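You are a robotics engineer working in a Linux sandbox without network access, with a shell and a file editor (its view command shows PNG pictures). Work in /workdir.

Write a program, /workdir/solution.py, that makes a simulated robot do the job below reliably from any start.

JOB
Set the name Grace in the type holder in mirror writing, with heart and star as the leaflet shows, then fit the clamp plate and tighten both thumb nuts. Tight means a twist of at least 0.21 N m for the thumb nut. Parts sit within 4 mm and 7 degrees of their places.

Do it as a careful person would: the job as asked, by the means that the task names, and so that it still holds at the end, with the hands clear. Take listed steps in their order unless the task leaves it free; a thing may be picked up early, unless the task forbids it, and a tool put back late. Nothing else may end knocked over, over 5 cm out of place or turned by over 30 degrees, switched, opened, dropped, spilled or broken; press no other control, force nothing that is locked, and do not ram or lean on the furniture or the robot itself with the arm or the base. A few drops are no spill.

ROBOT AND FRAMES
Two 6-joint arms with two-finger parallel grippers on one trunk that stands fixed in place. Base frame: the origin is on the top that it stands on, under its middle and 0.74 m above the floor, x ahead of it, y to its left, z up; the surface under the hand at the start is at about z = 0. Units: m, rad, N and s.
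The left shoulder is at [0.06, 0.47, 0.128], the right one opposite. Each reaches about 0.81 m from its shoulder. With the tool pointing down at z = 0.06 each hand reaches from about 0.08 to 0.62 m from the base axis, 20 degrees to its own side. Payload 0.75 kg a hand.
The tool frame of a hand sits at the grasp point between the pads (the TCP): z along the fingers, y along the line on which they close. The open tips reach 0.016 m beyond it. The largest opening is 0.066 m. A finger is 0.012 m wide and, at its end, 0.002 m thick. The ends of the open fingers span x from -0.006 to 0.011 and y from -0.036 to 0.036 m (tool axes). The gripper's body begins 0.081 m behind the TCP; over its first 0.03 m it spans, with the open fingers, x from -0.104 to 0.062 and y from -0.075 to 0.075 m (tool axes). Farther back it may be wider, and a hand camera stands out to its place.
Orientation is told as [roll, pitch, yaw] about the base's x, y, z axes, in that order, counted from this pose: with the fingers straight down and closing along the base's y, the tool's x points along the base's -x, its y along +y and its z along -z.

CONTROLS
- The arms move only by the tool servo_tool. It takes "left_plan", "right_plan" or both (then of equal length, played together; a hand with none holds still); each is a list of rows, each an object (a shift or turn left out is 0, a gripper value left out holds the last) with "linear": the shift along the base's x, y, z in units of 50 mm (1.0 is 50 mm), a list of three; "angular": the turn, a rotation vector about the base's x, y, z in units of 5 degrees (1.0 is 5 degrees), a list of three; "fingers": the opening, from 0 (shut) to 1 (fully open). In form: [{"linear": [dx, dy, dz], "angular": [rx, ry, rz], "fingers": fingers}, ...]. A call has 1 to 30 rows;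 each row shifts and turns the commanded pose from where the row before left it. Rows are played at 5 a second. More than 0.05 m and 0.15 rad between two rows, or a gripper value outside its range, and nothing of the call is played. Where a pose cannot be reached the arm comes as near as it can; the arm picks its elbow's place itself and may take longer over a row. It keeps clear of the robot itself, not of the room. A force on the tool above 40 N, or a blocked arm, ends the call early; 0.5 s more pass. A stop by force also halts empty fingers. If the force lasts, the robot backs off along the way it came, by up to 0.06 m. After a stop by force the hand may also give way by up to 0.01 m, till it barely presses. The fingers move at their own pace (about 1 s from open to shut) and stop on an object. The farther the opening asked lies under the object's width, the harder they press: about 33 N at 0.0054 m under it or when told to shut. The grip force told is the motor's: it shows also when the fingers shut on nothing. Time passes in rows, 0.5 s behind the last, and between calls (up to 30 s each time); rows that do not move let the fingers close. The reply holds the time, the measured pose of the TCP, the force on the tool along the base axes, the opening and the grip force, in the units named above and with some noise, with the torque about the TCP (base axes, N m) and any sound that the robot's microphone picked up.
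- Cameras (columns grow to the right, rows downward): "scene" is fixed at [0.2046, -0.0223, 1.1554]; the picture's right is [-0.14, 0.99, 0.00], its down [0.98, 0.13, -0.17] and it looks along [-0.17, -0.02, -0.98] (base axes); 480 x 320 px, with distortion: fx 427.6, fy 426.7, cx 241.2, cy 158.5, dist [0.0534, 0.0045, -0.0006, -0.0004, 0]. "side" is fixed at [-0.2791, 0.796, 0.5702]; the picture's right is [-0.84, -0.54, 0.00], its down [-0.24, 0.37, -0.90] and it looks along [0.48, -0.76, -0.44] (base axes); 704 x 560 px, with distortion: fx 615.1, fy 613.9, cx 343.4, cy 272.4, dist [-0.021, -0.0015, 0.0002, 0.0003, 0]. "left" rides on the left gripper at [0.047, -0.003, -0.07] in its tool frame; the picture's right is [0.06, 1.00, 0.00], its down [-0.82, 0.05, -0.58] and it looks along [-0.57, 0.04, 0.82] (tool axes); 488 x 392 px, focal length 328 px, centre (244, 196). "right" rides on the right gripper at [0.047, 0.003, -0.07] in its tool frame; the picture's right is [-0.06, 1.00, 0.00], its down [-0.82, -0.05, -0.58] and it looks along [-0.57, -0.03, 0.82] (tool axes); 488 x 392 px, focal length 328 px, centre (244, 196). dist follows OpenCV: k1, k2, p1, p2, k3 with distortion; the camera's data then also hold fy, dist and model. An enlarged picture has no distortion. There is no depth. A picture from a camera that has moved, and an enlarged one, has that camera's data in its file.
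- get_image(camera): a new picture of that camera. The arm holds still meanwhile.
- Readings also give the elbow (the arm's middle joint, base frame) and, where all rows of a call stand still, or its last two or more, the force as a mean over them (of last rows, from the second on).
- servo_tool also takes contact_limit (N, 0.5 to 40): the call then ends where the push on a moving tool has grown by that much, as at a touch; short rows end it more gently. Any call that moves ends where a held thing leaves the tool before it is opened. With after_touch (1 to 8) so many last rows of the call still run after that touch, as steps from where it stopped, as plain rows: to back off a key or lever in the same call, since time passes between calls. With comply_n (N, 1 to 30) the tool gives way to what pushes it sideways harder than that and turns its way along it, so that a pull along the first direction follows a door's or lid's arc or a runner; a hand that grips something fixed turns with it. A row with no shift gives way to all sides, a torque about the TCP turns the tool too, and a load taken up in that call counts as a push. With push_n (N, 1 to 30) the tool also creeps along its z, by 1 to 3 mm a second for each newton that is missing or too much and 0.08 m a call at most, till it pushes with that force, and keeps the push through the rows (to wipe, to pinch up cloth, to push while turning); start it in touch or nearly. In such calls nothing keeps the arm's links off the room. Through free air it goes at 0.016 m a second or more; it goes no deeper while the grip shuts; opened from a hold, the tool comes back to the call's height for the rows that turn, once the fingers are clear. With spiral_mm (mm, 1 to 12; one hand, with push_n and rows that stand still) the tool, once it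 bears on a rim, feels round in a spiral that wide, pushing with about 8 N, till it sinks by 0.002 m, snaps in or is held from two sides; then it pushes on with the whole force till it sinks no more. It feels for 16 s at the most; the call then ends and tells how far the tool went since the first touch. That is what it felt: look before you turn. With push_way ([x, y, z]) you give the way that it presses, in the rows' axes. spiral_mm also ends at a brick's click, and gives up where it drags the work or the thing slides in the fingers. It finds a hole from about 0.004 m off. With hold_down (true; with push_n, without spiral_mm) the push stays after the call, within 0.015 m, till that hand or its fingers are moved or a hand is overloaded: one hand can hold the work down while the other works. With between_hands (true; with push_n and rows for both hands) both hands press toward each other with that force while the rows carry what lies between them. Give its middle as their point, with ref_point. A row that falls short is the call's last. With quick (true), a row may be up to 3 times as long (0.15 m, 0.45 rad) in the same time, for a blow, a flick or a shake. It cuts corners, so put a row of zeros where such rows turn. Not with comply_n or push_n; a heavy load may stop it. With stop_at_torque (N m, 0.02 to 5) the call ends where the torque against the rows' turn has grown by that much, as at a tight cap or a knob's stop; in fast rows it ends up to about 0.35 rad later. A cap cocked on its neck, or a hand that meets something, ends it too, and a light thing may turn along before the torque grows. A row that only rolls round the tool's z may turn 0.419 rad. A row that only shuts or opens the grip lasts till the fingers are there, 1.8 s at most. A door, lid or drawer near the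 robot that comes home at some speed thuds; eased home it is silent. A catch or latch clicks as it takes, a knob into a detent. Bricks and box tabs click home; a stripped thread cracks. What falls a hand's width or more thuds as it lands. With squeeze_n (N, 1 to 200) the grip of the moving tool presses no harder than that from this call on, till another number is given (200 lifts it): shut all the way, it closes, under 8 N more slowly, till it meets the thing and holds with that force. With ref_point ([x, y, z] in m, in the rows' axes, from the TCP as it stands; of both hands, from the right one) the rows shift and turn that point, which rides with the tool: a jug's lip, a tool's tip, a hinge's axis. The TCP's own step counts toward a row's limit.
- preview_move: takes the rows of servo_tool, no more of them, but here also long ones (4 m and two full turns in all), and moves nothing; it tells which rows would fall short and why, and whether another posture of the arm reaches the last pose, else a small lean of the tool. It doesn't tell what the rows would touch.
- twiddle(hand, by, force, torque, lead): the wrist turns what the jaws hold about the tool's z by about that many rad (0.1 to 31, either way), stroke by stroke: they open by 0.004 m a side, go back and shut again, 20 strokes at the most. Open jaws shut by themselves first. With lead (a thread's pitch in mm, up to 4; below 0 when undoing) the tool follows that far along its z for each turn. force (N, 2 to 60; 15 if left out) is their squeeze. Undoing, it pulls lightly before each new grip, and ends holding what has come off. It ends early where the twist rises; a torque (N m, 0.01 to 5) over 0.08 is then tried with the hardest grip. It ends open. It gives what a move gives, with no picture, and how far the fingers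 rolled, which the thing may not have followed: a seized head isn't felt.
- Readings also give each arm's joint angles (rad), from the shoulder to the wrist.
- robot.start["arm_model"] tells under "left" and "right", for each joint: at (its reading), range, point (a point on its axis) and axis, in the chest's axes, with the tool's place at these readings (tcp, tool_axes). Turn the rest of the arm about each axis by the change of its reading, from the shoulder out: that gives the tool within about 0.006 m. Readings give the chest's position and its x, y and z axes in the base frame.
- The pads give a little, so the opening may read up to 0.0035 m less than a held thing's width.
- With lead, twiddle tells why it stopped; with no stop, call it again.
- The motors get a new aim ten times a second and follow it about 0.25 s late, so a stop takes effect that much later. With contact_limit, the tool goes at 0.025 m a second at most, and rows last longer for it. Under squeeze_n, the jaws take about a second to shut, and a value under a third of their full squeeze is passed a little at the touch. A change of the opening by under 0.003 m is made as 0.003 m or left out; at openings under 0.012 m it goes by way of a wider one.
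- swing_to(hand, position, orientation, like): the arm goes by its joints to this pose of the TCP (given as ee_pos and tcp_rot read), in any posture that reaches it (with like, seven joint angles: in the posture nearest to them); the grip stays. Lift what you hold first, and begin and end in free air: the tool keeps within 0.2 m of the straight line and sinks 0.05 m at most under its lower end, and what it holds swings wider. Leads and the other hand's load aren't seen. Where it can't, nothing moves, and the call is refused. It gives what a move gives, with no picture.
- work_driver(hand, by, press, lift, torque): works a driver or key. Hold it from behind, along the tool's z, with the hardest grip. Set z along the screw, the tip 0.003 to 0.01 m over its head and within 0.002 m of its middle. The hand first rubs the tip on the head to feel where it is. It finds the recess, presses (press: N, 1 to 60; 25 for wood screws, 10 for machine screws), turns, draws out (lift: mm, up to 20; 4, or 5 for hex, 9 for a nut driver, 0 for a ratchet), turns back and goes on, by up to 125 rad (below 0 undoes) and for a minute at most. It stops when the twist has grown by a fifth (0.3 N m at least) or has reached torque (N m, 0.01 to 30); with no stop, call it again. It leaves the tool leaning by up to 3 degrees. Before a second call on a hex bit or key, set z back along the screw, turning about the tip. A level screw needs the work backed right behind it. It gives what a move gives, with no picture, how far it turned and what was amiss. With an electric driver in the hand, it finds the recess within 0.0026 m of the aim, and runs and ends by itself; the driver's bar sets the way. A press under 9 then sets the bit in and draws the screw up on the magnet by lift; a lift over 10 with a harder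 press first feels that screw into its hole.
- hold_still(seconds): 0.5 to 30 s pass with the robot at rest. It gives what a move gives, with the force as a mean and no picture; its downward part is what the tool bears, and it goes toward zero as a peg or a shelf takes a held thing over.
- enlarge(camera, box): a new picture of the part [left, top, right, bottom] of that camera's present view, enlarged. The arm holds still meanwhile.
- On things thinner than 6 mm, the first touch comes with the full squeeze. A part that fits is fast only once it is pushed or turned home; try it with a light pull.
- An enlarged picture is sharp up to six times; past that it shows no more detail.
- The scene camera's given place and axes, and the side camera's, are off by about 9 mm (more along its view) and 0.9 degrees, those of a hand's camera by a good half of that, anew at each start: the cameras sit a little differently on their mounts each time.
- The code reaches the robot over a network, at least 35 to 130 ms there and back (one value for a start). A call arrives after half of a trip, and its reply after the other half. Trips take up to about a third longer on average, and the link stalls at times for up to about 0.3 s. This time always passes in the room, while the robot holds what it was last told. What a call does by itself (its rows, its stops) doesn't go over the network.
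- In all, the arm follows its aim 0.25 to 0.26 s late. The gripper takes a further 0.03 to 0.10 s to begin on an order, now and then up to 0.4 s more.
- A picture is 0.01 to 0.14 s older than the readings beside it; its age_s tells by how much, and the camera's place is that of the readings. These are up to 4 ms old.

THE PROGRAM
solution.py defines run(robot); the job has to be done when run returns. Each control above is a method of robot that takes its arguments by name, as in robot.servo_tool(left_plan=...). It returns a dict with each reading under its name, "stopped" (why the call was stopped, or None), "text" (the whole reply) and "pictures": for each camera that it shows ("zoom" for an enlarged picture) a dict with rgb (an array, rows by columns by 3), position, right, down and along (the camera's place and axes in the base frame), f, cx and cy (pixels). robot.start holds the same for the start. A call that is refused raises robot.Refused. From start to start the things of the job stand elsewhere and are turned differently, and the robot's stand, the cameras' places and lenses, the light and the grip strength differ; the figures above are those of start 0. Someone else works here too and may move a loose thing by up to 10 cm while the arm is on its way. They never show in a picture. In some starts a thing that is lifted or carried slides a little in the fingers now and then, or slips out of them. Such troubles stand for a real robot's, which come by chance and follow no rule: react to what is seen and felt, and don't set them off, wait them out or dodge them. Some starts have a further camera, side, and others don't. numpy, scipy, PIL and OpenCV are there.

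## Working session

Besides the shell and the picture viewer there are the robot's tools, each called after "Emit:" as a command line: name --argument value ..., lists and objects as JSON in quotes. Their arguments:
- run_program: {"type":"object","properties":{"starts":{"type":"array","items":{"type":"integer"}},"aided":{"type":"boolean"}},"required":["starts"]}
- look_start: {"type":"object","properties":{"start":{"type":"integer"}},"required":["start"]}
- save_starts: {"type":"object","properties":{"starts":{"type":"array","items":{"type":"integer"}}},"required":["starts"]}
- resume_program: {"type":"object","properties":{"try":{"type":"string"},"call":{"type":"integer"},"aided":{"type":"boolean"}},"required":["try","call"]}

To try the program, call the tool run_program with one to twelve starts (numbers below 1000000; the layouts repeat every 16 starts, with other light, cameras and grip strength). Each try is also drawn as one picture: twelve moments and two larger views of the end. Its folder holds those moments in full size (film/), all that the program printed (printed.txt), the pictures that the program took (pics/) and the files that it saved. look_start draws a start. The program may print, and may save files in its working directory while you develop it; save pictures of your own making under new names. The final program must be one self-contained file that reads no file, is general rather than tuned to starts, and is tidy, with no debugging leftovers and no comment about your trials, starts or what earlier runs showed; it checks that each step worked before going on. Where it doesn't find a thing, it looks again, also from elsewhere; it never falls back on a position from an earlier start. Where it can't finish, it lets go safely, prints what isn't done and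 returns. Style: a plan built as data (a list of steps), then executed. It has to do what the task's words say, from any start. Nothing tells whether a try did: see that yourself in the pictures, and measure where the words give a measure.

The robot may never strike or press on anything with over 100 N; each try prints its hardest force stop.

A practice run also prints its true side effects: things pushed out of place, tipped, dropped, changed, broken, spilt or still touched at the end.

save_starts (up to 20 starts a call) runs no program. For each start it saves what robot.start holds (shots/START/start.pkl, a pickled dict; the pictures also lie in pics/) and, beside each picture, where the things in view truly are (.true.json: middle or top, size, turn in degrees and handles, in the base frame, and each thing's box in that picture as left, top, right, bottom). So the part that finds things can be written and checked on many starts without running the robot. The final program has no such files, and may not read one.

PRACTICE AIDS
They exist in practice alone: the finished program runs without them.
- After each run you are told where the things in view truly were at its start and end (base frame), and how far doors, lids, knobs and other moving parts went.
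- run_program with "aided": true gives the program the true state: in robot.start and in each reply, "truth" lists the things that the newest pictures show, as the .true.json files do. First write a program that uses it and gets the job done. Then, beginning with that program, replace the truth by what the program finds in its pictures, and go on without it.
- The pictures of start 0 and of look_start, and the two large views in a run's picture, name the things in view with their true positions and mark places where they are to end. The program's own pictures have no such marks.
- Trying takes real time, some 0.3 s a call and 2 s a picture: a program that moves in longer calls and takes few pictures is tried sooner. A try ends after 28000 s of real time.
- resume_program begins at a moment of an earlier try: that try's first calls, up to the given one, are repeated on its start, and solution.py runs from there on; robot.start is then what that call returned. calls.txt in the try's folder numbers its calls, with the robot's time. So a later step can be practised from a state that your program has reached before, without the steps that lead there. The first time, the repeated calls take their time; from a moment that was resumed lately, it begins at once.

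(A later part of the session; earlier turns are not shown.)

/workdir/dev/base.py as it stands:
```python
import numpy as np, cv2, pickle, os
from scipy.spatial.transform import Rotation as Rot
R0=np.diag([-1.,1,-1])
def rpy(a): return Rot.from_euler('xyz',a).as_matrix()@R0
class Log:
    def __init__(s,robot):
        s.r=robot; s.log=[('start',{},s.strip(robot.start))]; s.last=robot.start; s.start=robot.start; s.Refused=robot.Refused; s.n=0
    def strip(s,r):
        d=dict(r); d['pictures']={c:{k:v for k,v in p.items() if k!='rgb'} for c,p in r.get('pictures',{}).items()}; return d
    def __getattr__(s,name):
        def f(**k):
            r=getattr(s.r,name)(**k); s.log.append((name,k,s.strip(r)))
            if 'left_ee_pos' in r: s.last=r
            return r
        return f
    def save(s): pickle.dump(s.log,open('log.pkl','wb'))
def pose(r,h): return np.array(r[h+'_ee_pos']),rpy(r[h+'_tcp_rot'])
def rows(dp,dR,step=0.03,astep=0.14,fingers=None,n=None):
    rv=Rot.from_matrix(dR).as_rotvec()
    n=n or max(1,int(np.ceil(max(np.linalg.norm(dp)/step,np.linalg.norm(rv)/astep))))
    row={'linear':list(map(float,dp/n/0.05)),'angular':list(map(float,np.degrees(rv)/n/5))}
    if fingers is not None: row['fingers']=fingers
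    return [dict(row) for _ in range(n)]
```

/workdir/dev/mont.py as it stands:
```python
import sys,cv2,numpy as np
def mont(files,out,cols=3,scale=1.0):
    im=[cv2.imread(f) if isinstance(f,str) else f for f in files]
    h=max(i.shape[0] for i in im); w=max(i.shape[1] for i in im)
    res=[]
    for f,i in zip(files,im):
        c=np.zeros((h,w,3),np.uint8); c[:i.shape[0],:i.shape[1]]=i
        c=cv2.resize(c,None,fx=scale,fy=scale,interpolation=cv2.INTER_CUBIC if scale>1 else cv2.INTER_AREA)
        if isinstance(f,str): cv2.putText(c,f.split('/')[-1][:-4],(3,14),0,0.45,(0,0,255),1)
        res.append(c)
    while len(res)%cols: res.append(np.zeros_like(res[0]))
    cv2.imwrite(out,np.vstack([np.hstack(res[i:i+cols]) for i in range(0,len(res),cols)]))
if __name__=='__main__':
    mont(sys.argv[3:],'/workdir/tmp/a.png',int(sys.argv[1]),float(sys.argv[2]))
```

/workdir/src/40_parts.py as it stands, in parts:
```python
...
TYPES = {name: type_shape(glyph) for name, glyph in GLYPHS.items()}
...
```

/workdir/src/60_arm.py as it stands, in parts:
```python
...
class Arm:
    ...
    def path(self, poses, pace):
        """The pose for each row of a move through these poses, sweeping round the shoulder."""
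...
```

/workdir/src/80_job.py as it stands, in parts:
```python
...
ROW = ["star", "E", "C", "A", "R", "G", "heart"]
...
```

```bash
cd /workdir && cat src/60_arm.py src/80_job.py; cat dev/e7.py dev/tail.py build.sh
```

```text
# ------------------------------------------------------------------ the arms

DOWN = frame(np.diag([-1.0, 1.0, -1.0]))
JOINTS = [0, 1, 3, 4, 5, 6]
FRICTION_LAG, SMALLEST_TURN = np.array([2.7, 19, 5.5, 2.2, 3.5, 2]) * 1e-3, 1.5e-3
LOCAL_ERROR = spread(1, 0.3)
FULL_OPENING = 66 * MM
FAST, SLOW = 28 * MM, 6 * MM


class Trouble(Exception):
    """A step did not work as meant."""


class Arm:
    """An arm with its gripper and camera. Poses given to it are true ones, as far as the map knows them."""

    def __init__(self, robot, world, side):
        self.robot, self.world, self.side = robot, world, side
        model, chest = robot.start["arm_model"][side], np.array(robot.start["chest position"])
        self.zero, self.limits = np.array(model["at"])[JOINTS], np.array(model["range"])[JOINTS]
        self.pivots, self.axes = np.array(model["point"])[JOINTS] + chest, unit(np.array(model["axis"])[JOINTS])
        self.rest = frame(squared(model["tool_axes"]), model["tcp"] + chest)
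        self.shoulder = self.pivots[1] * (1, 1, 0)
        offsets, reach = np.diag((np.array([2, 1.5, 1.5, 3, 2.5, 2.5]) * DEG) ** 2), self.chain(self.zero)[1][:3]
        world.enter((side, "joints"), np.linalg.inv(np.linalg.inv(offsets) + reach.T @ reach / (5 * MM) ** 2))
        world.enter((side, "tool"), spread(3, 0.3))
        world.enter((side, "local"), LOCAL_ERROR)
        self.note(robot.start)
        self.command = self.reading
        self.told_mount = invert(self.reading) @ View(robot.start["pictures"][side]).told
        self.mount = self.told_mount
        self.load, self.hold = None, np.eye(4)

    def chain(self, angles):
        """The tool's pose at these joint angles, and its Jacobian."""
        turns = Rotation.from_rotvec(self.axes * (angles - self.zero)[:, None]).as_matrix()
        pose, axes, pivots = np.eye(4), [], []
        for turn, axis, pivot in zip(turns, self.axes, self.pivots):
            axes.append(pose[:3, :3] @ axis)
            pivots.append(apply(pose, pivot))
            pose = pose @ frame(turn, pivot - turn @ pivot)
        pose = pose @ self.rest
        return pose, np.c_[np.cross(axes, pose[:3, 3] - pivots), axes].T

    def lever(self, pose, jacobian):
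        return {"joints": jacobian, "tool": np.kron(np.eye(2), pose[:3, :3]), "local": np.eye(6)}

    def solve(self, pose, angles, true=True):
        """The joint readings, near the given ones, at which the tool has this true (or read) pose."""
        for _ in range(30):
            reading, jacobian = self.chain(angles)
            miss = gap(moved(reading, true * self.world.error_of(self.side, self.lever(reading, jacobian))), pose)
            step = np.linalg.solve(jacobian.T @ jacobian + 1e-6 * np.eye(6), jacobian.T @ miss)
            angles = angles + step * 0.3 / max(0.3, abs(step).max())
            if abs(step).max() < 1e-4:
                break
        return angles

    def note(self, reply):
        turn = Rotation.from_euler("xyz", reply[self.side + "_tcp_rot"]).as_matrix()
        self.reading = frame(turn, reply[self.side + "_ee_pos"]) @ DOWN
        self.angles = self.solve(self.reading, np.array(reply[self.side + "_joint angles"])[JOINTS], true=False)
        self.opening, self.force = reply[self.side + "_gripper_width"], np.array(reply[self.side + "_ft_force"])

    @property
    def pose(self):
        return moved(self.reading, self.world.error_of(self.side, self.lever(*self.chain(self.angles))))

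    def polar(self, pose):
        """Radius, bearing and height about the shoulder's axis, and the tool's turn relative to that bearing."""
        x, y, z = pose[:3, 3] - self.shoulder
        bearing = math.atan2(y, x)
        return np.r_[math.hypot(x, y), bearing, z, untwist(spin(Z, -bearing) @ pose @ DOWN)[3:]]

    def from_polar(self, polar):
        return level(self.shoulder, polar[1]) @ twist(np.r_[polar[0], 0, polar[2:]]) @ DOWN

    def path(self, poses, pace):
        """The pose for each row of a move through these poses, sweeping round the shoulder."""
        path = [self.pose]
        for pose in poses:
            start, end = self.polar(path[-1]), self.polar(pose)
            turn = np.linalg.norm(end[3:] - start[3:] + Z * (end[1] - start[1]))
            count = max(1, math.ceil(np.linalg.norm(gap(path[-1], pose)[:3]) / pace), math.ceil(turn / 0.12))
            path += [self.from_polar(polar) for polar in np.linspace(start, end, count + 1)[1:]]
        return path[1:]

    def move(self, *poses, pace=FAST, opening=None, touching=False, **options):
        """Go through the poses. Each joint is led by its lag, given time to arrive and then left slack.
        Raises Trouble if the robot ends the move early."""
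        before, aims, commands, heading = self.reading, [self.angles], [], np.zeros(6)
        for pose in self.path(poses, pace):
            aims.append(self.solve(pose, aims[-1]))
            change = np.clip((aims[-1] - aims[-2]) / SMALLEST_TURN, -1, 1)
            heading = np.where(change * heading > 0, np.clip(heading + change, -1, 1), change)
            commands.append(aims[-1] + FRICTION_LAG * heading)
        commands += [commands[-1]] * (2 if pace > SLOW else 1) + [aims[-1]]
        rows = []
        for angles in commands:
            step = gap(self.command, self.chain(angles)[0])
            parts = math.ceil(max(np.linalg.norm(step[:3]) / 0.048, np.linalg.norm(step[3:]) / 0.148, 1))
            rows += [row_of(step / parts, opening)] * parts
            self.command = moved(self.command, step)
        stopped = self.play(rows, **options)
        miss = gap(self.command, self.reading)
        if stopped or not touching:
            astray = stopped or np.linalg.norm(miss[:3]) > 4 * MM or np.linalg.norm(miss[3:]) > 0.7 * DEG
            self.command = moved(self.command, miss * (1 if astray else 0.5))
        way = gap(before, self.reading)
        kept = math.exp(-np.linalg.norm(way[:3]) / 0.4 - np.linalg.norm(way[3:]) / 3)
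        self.world.fade((self.side, "local"), kept, LOCAL_ERROR)
        if stopped:
            raise Trouble(f"the {self.side} arm was stopped: {stopped}")

    def play(self, rows, **options):
        for first in range(0, len(rows), 30):
            reply = self.robot.servo_tool(**{self.side + "_plan": rows[first:first + 30]}, **options)
            self.note(reply)
            if reply["stopped"]:
                return reply["stopped"]
        return None

    def grip(self, opening, **options):
        self.play([row_of(np.zeros(6), opening)], **options)

    def look(self):
        view = View(self.robot.get_image(camera=self.side)["pictures"][self.side])
        self.reading = view.told @ invert(self.told_mount)
        self.angles = self.solve(self.reading, self.angles, true=False)
        for body in finger_bodies(self.opening):
            view.blank(apply(invert(self.mount), body))
        return Sight(view, self.side, self.reading, self.lever(*self.chain(self.angles)), self.mount)

    def calibrate(self):
        """Find how the camera sits on the hand from the outline of the fingers. Tells whether that worked."""
        view, fingers = View(self.robot.get_image(camera=self.side)["pictures"][self.side]), finger_shape(self.opening)
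        told = invert(self.told_mount)
        found = max((fit(fingers, view, told, spread(6, 0.35), reach=7 * MM, start=shift(x * MM, y * MM) @ told)
                     for x in (-6, 0, 6) for y in (-6, 0, 6)), key=lambda found: found.count)
        self.mount = invert(found.pose)
        return found.share > 0.8


def row_of(step, opening=None):
    row = {"linear": (step[:3] / 0.05).tolist(), "angular": (step[3:] / (5 * DEG)).tolist()}
    return row if opening is None else {**row, "fingers": min(1.0, opening / FULL_OPENING)}


# ------------------------------------------------------------------ the job

ROW = ["star", "E", "C", "A", "R", "G", "heart"]
TRAVEL_LEVEL = 58 * MM
REACH = 0.56
HALF_TURN = spin(Z, math.pi)


def within(miss, xyz, rpy):
    return (abs(miss) <= np.sqrt(np.diag(spread(xyz, rpy)))).all()


class Job:
    def __init__(self, robot):
        self.robot, self.world = robot, Map()
        self.left, self.right = (Arm(robot, self.world, side) for side in ("left", "right"))
        self.placed = []

    # -------------------------------------------------------------- seeing

    def screens(self, arm, sight, name):
        """The things that may hide part of the named one."""
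        world, eye = self.world, invert(self.world.camera(sight))
        others = [(world.shapes[other], eye @ world.poses[other]) for other in ["holder"] + self.placed if other != name]
        if arm.load not in (None, name):
            others.append((world.shapes[arm.load], invert(arm.mount) @ arm.hold))
        return others

    def see(self, arm, sight, name):
        """Find the thing in this picture and enter that in the map. Tells whether it was there."""
        shape = self.world.shapes[name]
        guess, doubt, _ = self.world.expect(name, sight)
        found = locate(shape, sight.view, guess, doubt, self.screens(arm, sight, name))
        if found.share < 0.55 or found.count < 40:
            return False
        self.world.learn(name, sight, found)
        return True

    def see_load(self, arm, sight):
        """Find how the load sits between the fingers."""
        shape, guess = self.world.shapes[arm.load], invert(arm.mount) @ arm.hold
        for slack in (0.4, 2.5):
            found = locate(shape, sight.view, guess, spread(np.multiply((1, 0.5, 1), slack), (1, 2 * slack + 1, 1)))
            if found.share > 0.65:
                arm.hold = arm.mount @ found.pose
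                return
        raise Trouble(f"{arm.load} is not seen in the hand")

    def watch(self, arm, marks):
        sight = arm.look()
        if arm.load:
            self.see_load(arm, sight)
        seen = [self.see(arm, sight, name) for name in marks]
        if marks and not seen[0]:
            raise Trouble(f"{marks[0]} is not seen")

    # -------------------------------------------------------------- moving

    def steer(self, arm, marks, goal, xyz, rpy):
        """Look and correct till the load, or the empty tool, has this pose relative to the first mark."""
        for _ in range(8):
            self.watch(arm, marks)
            target = self.world.poses[marks[0]] @ goal
            if within(untwist(invert(target) @ arm.pose @ arm.hold), xyz, rpy):
                return
            arm.move(target @ invert(arm.hold), pace=SLOW)
        raise Trouble(f"the {arm.side} hand does not come to rest over {marks[0]}")

    def travel(self, arm, pose, opening=None):
        """Go up, across and down to this pose of the tool."""
        lowest = TRAVEL_LEVEL + (abs(arm.hold[2, 3]) if arm.load else FINGER_TIP)
        above = [shift(z=max(0, lowest - end[2, 3])) @ end for end in (arm.pose, pose)]
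        arm.move(*above, pose, opening=opening)

    def park(self, arm):
        radius, bearing = (0.22, -30 * DEG) if arm is self.left else (0.2, 75 * DEG)
        self.travel(arm, arm.from_polar(np.array([radius, bearing, 0.12, 0, 0, 0])))

    def reaches(self, arm, pose):
        return arm.polar(pose)[0] < REACH

    def pick(self, arm, name, grasp, width, height, opening):
        """Take a thing with the tool at `grasp` in its frame."""
        world = self.world
        clear = height + FINGER_TIP - grasp[2, 3]
        self.travel(arm, world.poses[name] @ shift(z=clear + 45 * MM) @ grasp, opening)
        self.watch(arm, [name])
        hover = shift(z=clear + 5 * MM) @ grasp
        arm.move(world.poses[name] @ hover)
        self.steer(arm, [name], hover, (2, 2.5, 4), 2)
        arm.move(world.poses[name] @ grasp, pace=SLOW)
        self.steer(arm, [name], grasp, (1.2, 1.2, 1.5), 1.5)
        hold = invert(arm.pose) @ world.poses[name]
        arm.grip(0)
        if not width - 4.5 * MM < arm.opening < width + 1.5 * MM:
            raise Trouble(f"the fingers did not close on {name}")
        arm.load, arm.hold = name, shift(y=-hold[1, 3]) @ hold
        arm.move(shift(z=10 * MM) @ arm.pose, pace=SLOW)
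        self.watch(arm, [])

    def release(self, arm, opening, pose, doubt):
        """Let go of the load, which is then expected at this pose, and lift the hand."""
        name = arm.load
        arm.grip(opening)
        arm.load, arm.hold = None, np.eye(4)
        self.world.put(name, pose, doubt)
        arm.move(shift(z=30 * MM) @ arm.pose, pace=2 * SLOW)

    # -------------------------------------------------------------- types

    def pick_type(self, arm, name):
        pose = self.world.poses[name]
        grasp = DOWN @ shift(x=-1 * MM, z=-11 * MM - FINGER_TIP)
        grasp = min((grasp, HALF_TURN @ grasp), key=lambda way: abs(arm.polar(pose @ way)[5])) if arm is self.left else HALF_TURN @ grasp
        self.pick(arm, name, grasp, TYPE_BODY, TYPE_HEIGHT, 40 * MM)

    def bring_type(self, name):
        """Move a type that only the left hand reaches to where the right one reaches it too."""
        arm = self.left
        if self.reaches(self.right, self.world.poses[name]):
            return
        self.park(self.right)
        self.pick_type(arm, name)
        spot = self.free_spot()
        self.travel(arm, shift(z=12 * MM) @ spot @ invert(arm.hold))
        self.watch(arm, [])
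        for depth in (3, 7, 11):
            arm.move(shift(z=-depth * MM) @ spot @ invert(arm.hold), pace=SLOW, touching=True)
            print("stage", mmdeg(gap(spot, arm.pose @ arm.hold)), arm.force)
            if (arm.pose @ arm.hold)[2, 3] > -(depth - 2.5) * MM:
                break
        self.release(arm, 36 * MM, spot, spread((5, 5, 0.2), (0.1, 0.1, 3)))
        self.park(arm)

    def set_type(self, name):
        arm, world = self.right, self.world
        index, width = ROW.index(name), TYPES[name].width
        self.pick_type(arm, name)
        edge_x = sum(TYPES[other].width for other in ROW[:index]) - SLOT_SIZE[0] / 2
        play = min(2.5 * MM, (SLOT_SIZE[0] / 2 - edge_x - width) / 2)
        x = edge_x + width / 2
        marks = ["holder"] + self.placed[-1:]
        self.travel(arm, world.poses["holder"] @ shift(x + 5 * MM, 0, 30 * MM) @ invert(arm.hold))
        self.steer(arm, marks, shift(x + 5 * MM, 0, 25 * MM), (2.5, 3, 6), 2)
        self.steer(arm, marks, shift(x + 3.5 * MM, 0, 6 * MM), (2, 2, 2), 1)
        for _ in range(4):
            self.steer(arm, marks, shift(x + play, 0, 2 * MM), (max(0.4, play / MM / 2), 0.45, 1.2), 1)
            arm.move(world.poses["holder"] @ shift(x + play, 0, -SLOT_DEPTH - 2 * MM) @ invert(arm.hold), pace=SLOW / 2, touching=True)
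            self.watch(arm, marks)
            now = invert(world.poses["holder"]) @ arm.pose @ arm.hold
            print("down", name, mmdeg(untwist(shift(-x, 0, SLOT_DEPTH) @ now)), arm.force)
            if now[2, 3] < 2.5 * MM - SLOT_DEPTH:
                break
        else:
            raise Trouble(f"{name} does not go into the slot")
        arm.move(world.poses["holder"] @ shift(x - 2 * MM, 0, -SLOT_DEPTH) @ invert(arm.hold), pace=SLOW / 3, touching=True)
        self.watch(arm, marks)
        now = invert(world.poses["holder"]) @ arm.pose @ arm.hold
        print("slid", name, mmdeg(untwist(shift(-x, 0, SLOT_DEPTH) @ now)), arm.force)
        self.release(arm, 30 * MM, world.poses["holder"] @ shift(now[0, 3], now[1, 3], -SLOT_DEPTH), spread((0.7, 0.7, 0.5), (0.5, 0.5, 1.5)))
        self.placed.append(name)
        self.watch(arm, ["holder", name])
        print("set", name, mmdeg(untwist(shift(-x, 0, SLOT_DEPTH) @ invert(world.poses["holder"]) @ world.poses[name])))

NAMES={'star type':'star','heart type':'heart',**{f'letter {c.lower()} type':c for c in 'ABCEGKR'}}
def aided(job):
    w=job.world; T=job.robot.start['truth']; job.obst=[]
    for t in T:
        n=t['name']; c=np.array(t['centre']); yaw=t['yaw']*DEG
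        if n in NAMES: w.shapes[NAMES[n]]=TYPES[NAMES[n]]; w.put(NAMES[n],level((*c[:2],CASE_FLOOR),yaw),spread((6,6,.3),(.1,.1,3)))
        if n=='type holder': w.shapes['holder']=HOLDER; w.put('holder',level((c[0],c[1]+.0625,HOLDER_LEVEL),yaw),spread((6,6,.3),(.1,.1,1)))
        if n not in NAMES:
            sz=t['size']; job.obst+=[apply(level(c,yaw),(a*sz[0],b*sz[1],0))[:2] for a in np.linspace(-.5,.5,15) for b in np.linspace(-.5,.5,15)]
    job.obst=np.array(job.obst)
def free_spot(job):
    best=max(((min(np.linalg.norm(job.obst-(x,y),axis=1).min(),np.hypot(x,y)-.1,.06)-.1*abs(y)-.02*x,x,y) for x in np.arange(.1,.4,.005) for y in np.arange(-.1,.1,.005) if np.hypot(x-.06,abs(y)+.47)<REACH-.005))
    return level((*best[1:],0),-90*DEG)
Job.free_spot=free_spot
def run(robot):
    job=Job(robot); aided(job); print(job.left.calibrate(),job.right.calibrate(),job.free_spot()[:2,3]*1e3)
    for name in ROW:
        job.bring_type(name); job.set_type(name); print(name,'time',robot.last['time'],len(robot.log))
    job.park(job.right)


# ---- dev only
import pickle as _pickle, time as _time, traceback as _tb
np.set_printoptions(precision=2, suppress=True, linewidth=200)
def mmdeg(v): return np.r_[v[:3]*1e3, np.degrees(v[3:])]
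class _Log:
    def __init__(s, robot):
        s.r=robot; s.log=[('start',{},s.strip(robot.start))]; s.start=robot.start; s.Refused=robot.Refused; s.notes=[]; s.last=robot.start
    def strip(s, r):
        d=dict(r); d['pictures']={c:{k:v for k,v in p.items() if k!='rgb'} for c,p in r.get('pictures',{}).items()}; return d
    def __getattr__(s, name):
        def f(**k):
            try: r=getattr(s.r,name)(**k)
            except s.Refused as e:
                s.log.append((name,k,{'refused':str(e)})); raise
            s.log.append((name,k,s.strip(r)))
            if 'time' in r: s.last=r
            return r
        return f
    def save(s): _pickle.dump((s.log,s.notes),open('log.pkl','wb'))
_locate=locate
def locate(shape,view,guess,doubt,screens=()):
    t=_time.process_time(); f=_locate(shape,view,guess,doubt,screens)
    nm=lambda sh:next(k for k,v in {**TYPES,**{k:v for k,v in globals().items() if isinstance(v,Shape)}}.items() if v is sh)
    LOG.notes.append(dict(kind='fit',call=len(LOG.log)-1,shape=nm(shape),guess=guess,doubt=doubt,fit=tuple(f),screens=[(nm(a),b) for a,b in screens],clear=cv2.imencode('.png',view.clear)[1],cpu=_time.process_time()-t))
    return f
_run=run
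def run(robot):
    global LOG
    LOG=_Log(robot)
    try: _run(LOG)
    except Exception: print(_tb.format_exc())
    finally:
        LOG.save(); print('calls',len(LOG.log),'time',LOG.last['time'],'cpu',round(_time.process_time(),1))
#!/bin/sh
# ./build.sh            final program;  ./build.sh dev [extra files]   with logging
cd /workdir
if [ "$1" = dev ]; then shift; cat src/*.py "$@" dev/tail.py > solution.py; else cat src/*.py > solution.py; fi
python3 -m py_compile solution.py && wc -l solution.py
```

```bash
cd /workdir && cat dev/show.py dev/lib.py dev/fake.py dev/lay.py; cat runs/013_start14/printed.txt | tail -40; ls runs/013_start14 runs/013_start14/film
```

```text
# python3 dev/show.py RUN [first last [scale cols]] : list fits; overlay pictures
from lib import *
def getshape(n): return TYPES[n] if n in TYPES else globals()[n]
def loadrun(d):
    L,N=pickle.load(open(d+'/log.pkl','rb')); F=[f for f in sorted(glob.glob(d+'/pics/*.png'),key=lambda f:int(os.path.basename(f).split('_')[0])) if not os.path.basename(f).startswith('000')]
    I=[i for i,l in enumerate(L) if l[0] in('get_image','enlarge') and 'refused' not in l[2]]
    return L,[n for n in N if isinstance(n,dict) and n['kind']=='fit'],dict(zip(I,F[-len(I):]))
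if __name__=='__main__':
    d=glob.glob('runs/'+sys.argv[1]+'*')[0]; L,N,P=loadrun(d); a,b=(int(sys.argv[2]),int(sys.argv[3])) if len(sys.argv)>3 else (0,9999)
    sc=float(sys.argv[4]) if len(sys.argv)>4 else 1; cols=int(sys.argv[5]) if len(sys.argv)>5 else 4; ims=[]
    for i in sorted(P):
        if not a<=i<=b: continue
        v=load(P[i]); ns=[n for n in N if n['call']==i]
        if ns: v.clear=cv2.imdecode(ns[0]['clear'],0)
        im=cv2.resize(np.ascontiguousarray(v.rgb[:,:,::-1]),None,fx=sc,fy=sc,interpolation=cv2.INTER_CUBIC)
        for k,n in enumerate(ns):
            f=Fit(*n['fit']); print(i,n['shape'],round(f.share,2),f.count,mmdeg(untwist(invert(n['guess'])@f.pose)),'sig',mmdeg(np.sqrt(np.diag(n['doubt']))).round(1),round(n['cpu'],1))
            _,px,_=v.trace(getshape(n['shape']),f.pose,[(getshape(s),p) for s,p in n['screens']])
            for u in px: cv2.circle(im,tuple(np.round(((u+.5)*sc-.5)*16).astype(int)),10,[(0,0,255),(0,255,0),(255,0,255),(255,255,0)][k%4],-1,cv2.LINE_AA,4)
        cv2.putText(im,'%d '%i+' '.join('%s %.2f'%(n['shape'],n['fit'][1]) for n in ns[:5]),(3,im.shape[0]-6),0,.45,(0,255,255),1); ims.append(im)
    if ims: mont(ims[:16],'tmp/a.png',cols,1)
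import sys,os,glob,json,pickle,time
sys.path.insert(0,'/workdir/dev')
for _f in sorted(glob.glob('/workdir/src/*.py')): exec(compile(open(_f).read(),_f,'exec'))
from mont import mont
np.set_printoptions(precision=2,suppress=True,linewidth=200)
def shot(f):
    j=json.load(open(f[:-4]+'.json')); j['rgb']=np.ascontiguousarray(cv2.imread(f)[:,:,::-1]); return j
def load(f):
    v=View(shot(f)); v.name=f; return v
def draw(v,items,scale=1,text='',screens=()):
    im=cv2.resize(np.ascontiguousarray(v.rgb[:,:,::-1]),None,fx=scale,fy=scale,interpolation=cv2.INTER_CUBIC)
    for k,(sh,pose) in enumerate(items):
        _,px,n=v.trace(sh,pose,screens)
        for u in px: cv2.circle(im,tuple(np.round(((u+.5)*scale-.5)*16).astype(int)),11,[(0,0,255),(0,255,0),(255,0,255),(255,255,0)][k%4],-1,cv2.LINE_AA,4)
    cv2.putText(im,text,(3,im.shape[0]-6),0,.45,(0,255,255),1); return im
def mmdeg(v): return np.r_[v[:3]*1e3,np.degrees(v[3:])]
# kinematic smoke test: python3 dev/fake.py START
import sys,pickle,numpy as np,os,copy
sys.path.insert(0,'/workdir/dev')
import base,kin
from scipy.spatial.transform import Rotation as Rot
class Fake:
    class Refused(Exception): pass
    def __init__(s,n):
        s.start=pickle.load(open(f'/workdir/shots/{n}/start.pkl','rb')); s.r={k:v for k,v in s.start.items() if k!='pictures'}; s.r.update(stopped=None,text='',pictures={})
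        s.K={h:kin.Kin(s.start['arm_model'][h]) for h in('left','right')}; s.P={h:base.pose(s.start,h) for h in s.K}; s.P0=dict(s.P)
    def servo_tool(s,**k):
        for h in s.K:
            p,R=s.P[h]; q=np.array(s.r[h+'_joint angles'])
            rows=k.get(h+'_plan',[]); assert len(rows)<=30
            for row in rows:
                d,a=np.array(row.get('linear',[0,0,0]))*.05,np.radians(row.get('angular',[0,0,0]))*5
                assert np.linalg.norm(d)<=.05 and np.linalg.norm(a)<=.15
                p=p+d;R=Rot.from_rotvec(a).as_matrix()@R; q[kin.J]=s.K[h].ik(p,R,q[kin.J])
                if 'fingers' in row: s.r[h+'_gripper_width']=row['fingers']*.066
            s.r['time']+=.2*len(rows); s.P[h]=p,R; s.r[h+'_ee_pos']=list(p); s.r[h+'_tcp_rot']=list(Rot.from_matrix(R@base.R0).as_euler('xyz')); s.r[h+'_joint angles']=list(q)
        return dict(s.r)
    def hold_still(s,**k): return dict(s.r)
    twiddle=preview_move=hold_still
    def get_image(s,camera):
        p=dict(s.start['pictures'][camera])
        if camera in s.K:
            (a,A),(b,B)=s.P0[camera],s.P[camera]; D=B@A.T; p['position']=list(b+D@(p['position']-a))
            for k in('right','down','along'): p[k]=list(D@p[k])
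        return {'pictures':{camera:p}}
    def enlarge(s,camera,box): return {'pictures':{'zoom':s.get_image(camera)['pictures'][camera]}}
if __name__=='__main__':
    os.chdir('/tmp'); g={}; exec(compile(open('/workdir/solution.py').read(),'solution.py','exec'),g); g['run'](Fake(int(sys.argv[1])))
import json,glob,sys
def truth(s):
    T={}
    for f in glob.glob(f'/workdir/shots/{s}/pics/*.true.json'):
        for t in json.load(open(f))['things']:
            L=T.setdefault(t['name'],[])
            if t.get('centre') not in [x.get('centre') for x in L]: L.append(t)
    return T
if __name__=='__main__':
  for s in range(36):
    T=truth(s)
    f=lambda n:' '.join('(%.3f,%.3f,%.3f|%s,%s)'%(*t['centre'],t.get('yaw'),t.get('tilt')) for t in T.get(n,[]))
    g=lambda n:' '.join('(%.3f,%.3f)'%(*t['centre'][:2],) for t in T.get(n,[]))
    print(s,'H',g('type holder'),'C',g('type case'),[t['yaw'] for t in T.get('type case',[])],'P',f('clamp plate'),'R',g('plate rest'),[t['yaw'] for t in T.get('plate rest',[])],'N',g('thumb nut'),'L',g('leaflet'))
  print(T.keys())
set star [-0.43  0.85  0.09  0.33  0.17 -0.13]
star time 29.9 35
stage [-0.02 -1.2   1.1  -0.39 -0.14  0.03] [ 3.3 -7.1  8.1]
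down E [ 2.36  0.3  -0.37 -0.03  0.13  0.16] [0.1 1.5 2.7]
slid E [-0.1   0.43 -0.24  0.05 -0.03  0.12] [-1.7 -3.  -1.9]
set E [ 0.15  0.38 -0.41 -0.09  0.11 -0.43]
E time 94.9 97
down C [ 2.68  0.15 -0.78  0.08 -0.28  0.26] [0.  1.2 0.7]
slid C [ 0.2   0.09 -0.3   0.02 -0.04  0.  ] [-0.9 -1.6 -0.3]
set C [ 0.6  -0.23 -0.4  -0.26  0.08 -0.17]
C time 126.4 135
stage [-0.16 -0.26  1.08 -0.37 -0.24  0.13] [ 0.9 -2.3  2.9]
down A [ 2.96  0.16 -0.65 -0.08 -0.4   0.06] [0.6 0.6 1.4]
slid A [ 0.72 -0.23 -0.45 -0.13 -0.33 -0.07] [ 0.2 -1.3 -2.3]
set A [ 0.66 -0.25 -0.42 -0.23  0.11  0.06]
A time 189.3 197
stage [ 1.25 -1.12  0.98 -0.5  -0.28 -0.22] [ 2.3 -3.1  5.4]
down R [ 3.76  0.18 -0.94  0.05 -0.23 -0.03] [-0.4 -0.1 -1.5]
slid R [ 0.38 -0.27  0.86  0.06 -0.05  0.1 ] [-0.3 -0.3 -2.4]
set R [ 0.92 -0.44 -0.38 -0.34  0.01  0.11]
R time 252.3 257
down G [ 1.66  0.48 -1.06 -0.15 -0.02 -0.08] [0.6 1.2 6.8]
slid G [-0.49  0.46 -0.48 -0.13  0.16 -0.15] [ 0.9 -0.8 -0.6]
set G [ 0.21  0.51 -0.45 -0.01 -0.11 -0.5 ]
G time 287.5 299
Traceback (most recent call last):
  File "solution.py", line 870, in run
    try: _run(LOG)
         ~~~~^^^^^
  File "solution.py", line 837, in run
    job.bring_type(name); job.set_type(name); print(name,'time',robot.last['time'],len(robot.log))
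                          ~~~~~~~~~~~~^^^^^^
  File "solution.py", line 802, in set_type
    self.steer(arm, marks, shift(x + play, 0, 2 * MM), (max(0.4, play / MM / 2), 0.45, 1.2), 1)
    ~~~~~~~~~~^^^^^^^^^^^^^^^^^^^^^^^^^^^^^^^^^^^^^^^^^^^^^^^^^^^^^^^^^^^^^^^^^^^^^^^^^^^^^^^^^
  File "solution.py", line 722, in steer
    raise Trouble(f"the {arm.side} hand does not come to rest over {marks[0]}")
<run_path>.Trouble: the right hand does not come to rest over holder

calls 339 time 320.7 cpu 8.7
runs/013_start14:
calls.txt
film
film.png
log.pkl
pics
printed.txt
solution.py

runs/013_start14/film:
00_0s.png
01_16s.png
02_40s.png
03_61s.png
04_78s.png
05_101s.png
06_124s.png
07_157s.png
08_185s.png
09_222s.png
10_275s.png
11_321s.png
```

View /workdir/runs/013_start14/film.png

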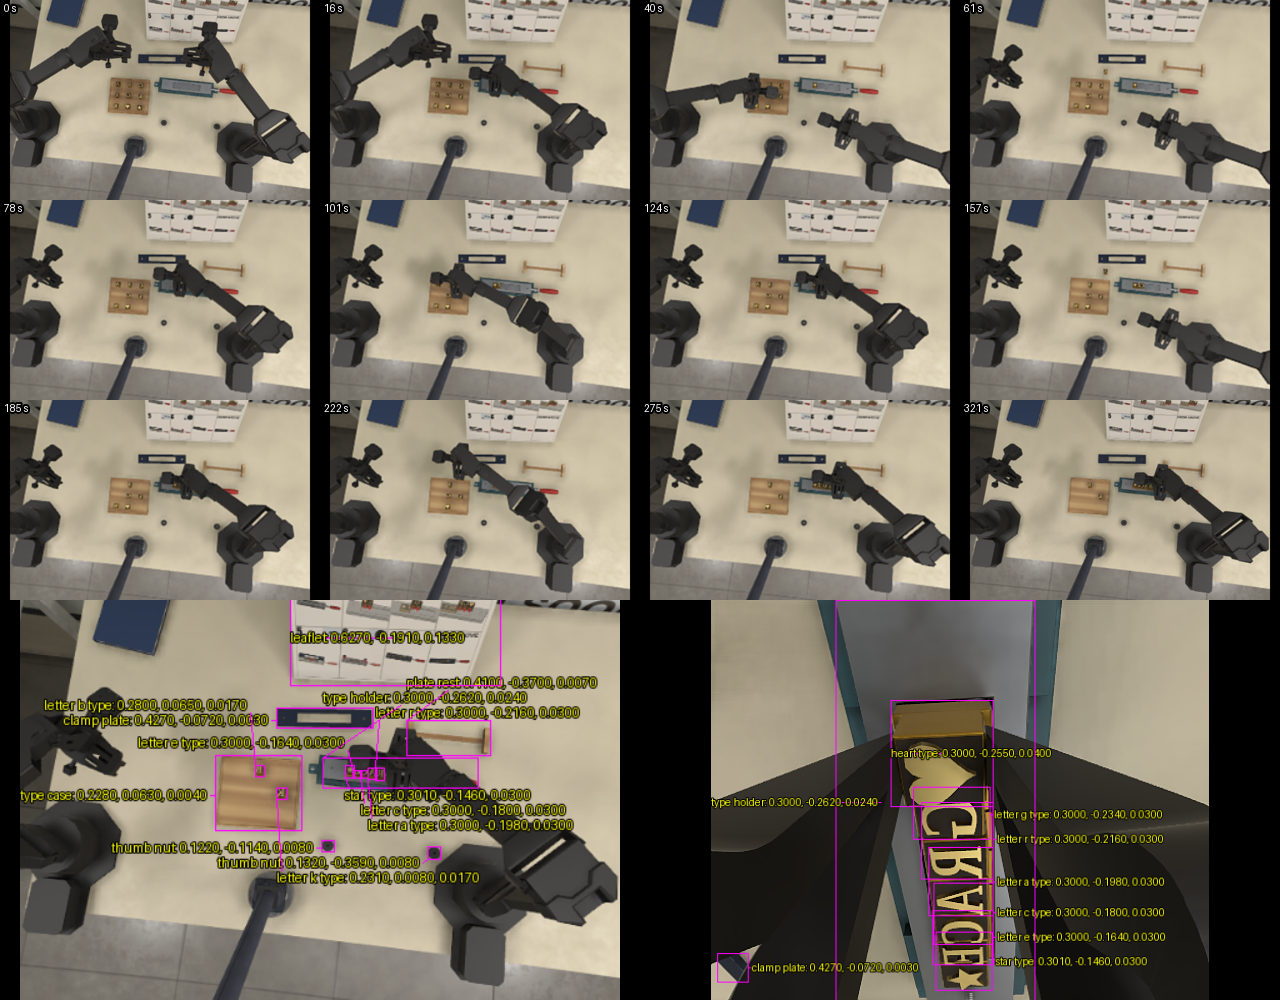

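```bash
cd /workdir && python3 dev/show.py 013 315 340 1 4; python3 - <<'E'
import sys; sys.path.insert(0,'dev')
from lib import *
for n in ROW: print(n, TYPES[n].width*1e3)
print(sum(TYPES[n].width for n in ROW)*1e3)
E
```

```text
315 heart 0.75 115 [-0.32  0.03 -0.02 -0.01  0.83  0.28] sig [0.4 0.2 0.4 1.  1.8 1. ] 0.0
315 HOLDER 0.89 276 [ 0.99  0.01  0.22 -0.03  0.19 -0.  ] sig [1.1 1.2 1.1 0.3 0.3 0.4] 0.1
315 G 0.0 0 [0. 0. 0. 0. 0. 0.] sig [0.4 0.3 0.6 0.6 0.4 0.6] 0.0
317 heart 0.68 105 [ 0.05 -0.08 -0.02 -0.14 -0.14 -0.19] sig [0.4 0.2 0.4 1.  1.8 1. ] 0.0
317 HOLDER 0.89 260 [ 0.1   0.03 -0.08 -0.01  0.07  0.02] sig [0.3 0.3 0.5 0.3 0.2 0.2] 0.0
317 G 0.0 0 [0. 0. 0. 0. 0. 0.] sig [0.3 0.3 0.6 0.6 0.4 0.6] 0.0
318 heart 0.72 109 [ 0.01 -0.07  0.   -0.17 -0.03  0.03] sig [0.4 0.2 0.4 1.  1.8 1. ] 0.0
318 HOLDER 0.88 259 [-0.01 -0.   -0.   -0.    0.06  0.02] sig [0.2 0.2 0.3 0.3 0.2 0.2] 0.0
318 G 0.0 0 [0. 0. 0. 0. 0. 0.] sig [0.3 0.3 0.5 0.5 0.4 0.6] 0.0
320 heart 0.7 107 [ 0.5   0.02  0.14  0.1  -1.04 -0.12] sig [0.4 0.2 0.4 1.  1.8 1. ] 0.0
320 HOLDER 0.85 243 [-0.04 -0.1  -0.14  0.   -0.   -0.02] sig [0.4 0.4 0.4 0.3 0.2 0.2] 0.0
320 G 0.79 85 [-0.15  0.1  -0.08  0.02 -0.06 -0.07] sig [0.3 0.3 0.5 0.5 0.4 0.6] 0.0
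322 heart 0.74 114 [ 0.58 -0.03  0.24  0.04 -1.06  0.07] sig [0.4 0.2 0.4 1.  1.8 1. ] 0.0
322 HOLDER 0.83 247 [ 0.09 -0.03 -0.01 -0.01  0.08 -0.  ] sig [0.3 0.2 0.3 0.3 0.2 0.2] 0.0
322 G 0.79 84 [-0.15  0.01  0.02  0.09 -0.07 -0.07] sig [0.3 0.2 0.4 0.5 0.4 0.5] 0.0
323 heart 0.75 116 [ 0.15 -0.06  0.26 -0.05 -0.02  0.12] sig [0.4 0.2 0.4 1.  1.8 1. ] 0.0
323 HOLDER 0.82 245 [ 0.05 -0.01 -0.02 -0.01  0.06 -0.  ] sig [0.2 0.1 0.2 0.3 0.2 0.2] 0.0
323 G 0.79 84 [-0.1   0.02 -0.04  0.08 -0.05 -0.06] sig [0.3 0.2 0.3 0.5 0.4 0.5] 0.0
325 heart 0.71 110 [ 0.02  0.02  0.17  0.03  0.17 -0.08] sig [0.4 0.2 0.4 1.  1.8 1. ] 0.0
325 HOLDER 0.85 246 [-0.07 -0.01  0.12  0.01  0.06 -0.  ] sig [0.3 0.2 0.3 0.3 0.2 0.2] 0.0
325 G 0.81 94 [-0.13  0.04  0.02  0.1  -0.06 -0.02] sig [0.3 0.2 0.3 0.5 0.4 0.5] 0.0
327 heart 0.77 118 [-0.01 -0.04  0.12 -0.05  0.18 -0.  ] sig [0.4 0.2 0.4 1.  1.8 1. ] 0.0
327 HOLDER 0.85 233 [ 0.08 -0.02 -0.01 -0.02 -0.02 -0.01] sig [0.2 0.2 0.2 0.3 0.2 0.2] 0.0
327 G 0.83 105 [-0.12  0.02  0.02  0.09 -0.08 -0.03] sig [0.3 0.2 0.3 0.4 0.4 0.4] 0.0
329 heart 0.7 108 [ 0.09 -0.06  0.03 -0.13 -0.17  0.14] sig [0.4 0.2 0.4 1.  1.8 1. ] 0.0
329 HOLDER 0.82 207 [ 0.09 -0.12 -0.12 -0.05  0.   -0.03] sig [0.2 0.2 0.2 0.3 0.2 0.2] 0.0
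329 G 0.83 105 [ 0.01 -0.02 -0.09  0.11  0.01  0.02] sig [0.3 0.2 0.3 0.4 0.4 0.4] 0.0
331 heart 0.61 94 [ 0.1  -0.01  0.04 -0.01 -0.17 -0.07] sig [0.4 0.2 0.4 1.  1.8 1. ] 0.0
331 heart 0.66 102 [-1.43  0.39 -1.15  0.46  1.85  0.22] sig [2.5 1.2 2.5 1.  6.  1. ] 0.1
331 HOLDER 0.85 240 [-0.02  0.23  0.02  0.02  0.03 -0.01] sig [0.2 0.2 0.2 0.3 0.2 0.2] 0.0
331 G 0.79 79 [-0.11  0.09  0.01  0.01 -0.02 -0.  ] sig [0.3 0.2 0.3 0.4 0.4 0.4] 0.0
333 heart 0.8 122 [-0.1  -0.08  0.11 -0.09  0.38 -0.39] sig [0.4 0.2 0.4 1.  1.8 1. ] 0.0
333 HOLDER 0.81 187 [ 0.01  0.01 -0.04 -0.03 -0.04 -0.  ] sig [0.3 0.3 0.3 0.3 0.2 0.2] 0.0
333 G 0.83 109 [ 0.03  0.08 -0.09  0.05  0.01  0.04] sig [0.3 0.2 0.3 0.4 0.4 0.4] 0.0
335 heart 0.79 120 [-0.24 -0.06 -0.04 -0.17  0.53 -0.03] sig [0.4 0.2 0.4 1.  1.8 1. ] 0.0
335 HOLDER 0.81 206 [ 0.13 -0.04  0.01 -0.01 -0.02 -0.02] sig [0.2 0.2 0.3 0.3 0.2 0.2] 0.0
335 G 0.81 101 [-0.08  0.04 -0.01  0.05 -0.02  0.03] sig [0.3 0.2 0.3 0.4 0.3 0.4] 0.0
337 heart 0.73 111 [-0.03  0.05 -0.1   0.04 -0.02  0.11] sig [0.4 0.2 0.4 1.  1.8 1. ] 0.0
337 HOLDER 0.81 188 [ 0.01 -0.14 -0.08 -0.05 -0.04 -0.02] sig [0.2 0.2 0.2 0.2 0.2 0.2] 0.0
337 G 0.83 105 [ 0.    0.   -0.08  0.06  0.    0.01] sig [0.2 0.2 0.2 0.4 0.3 0.3] 0.0
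star 20.400000000000002
E 15.0
C 16.400000000000002
A 18.6
R 17.2
G 17.8
heart 19.6
125.0
```

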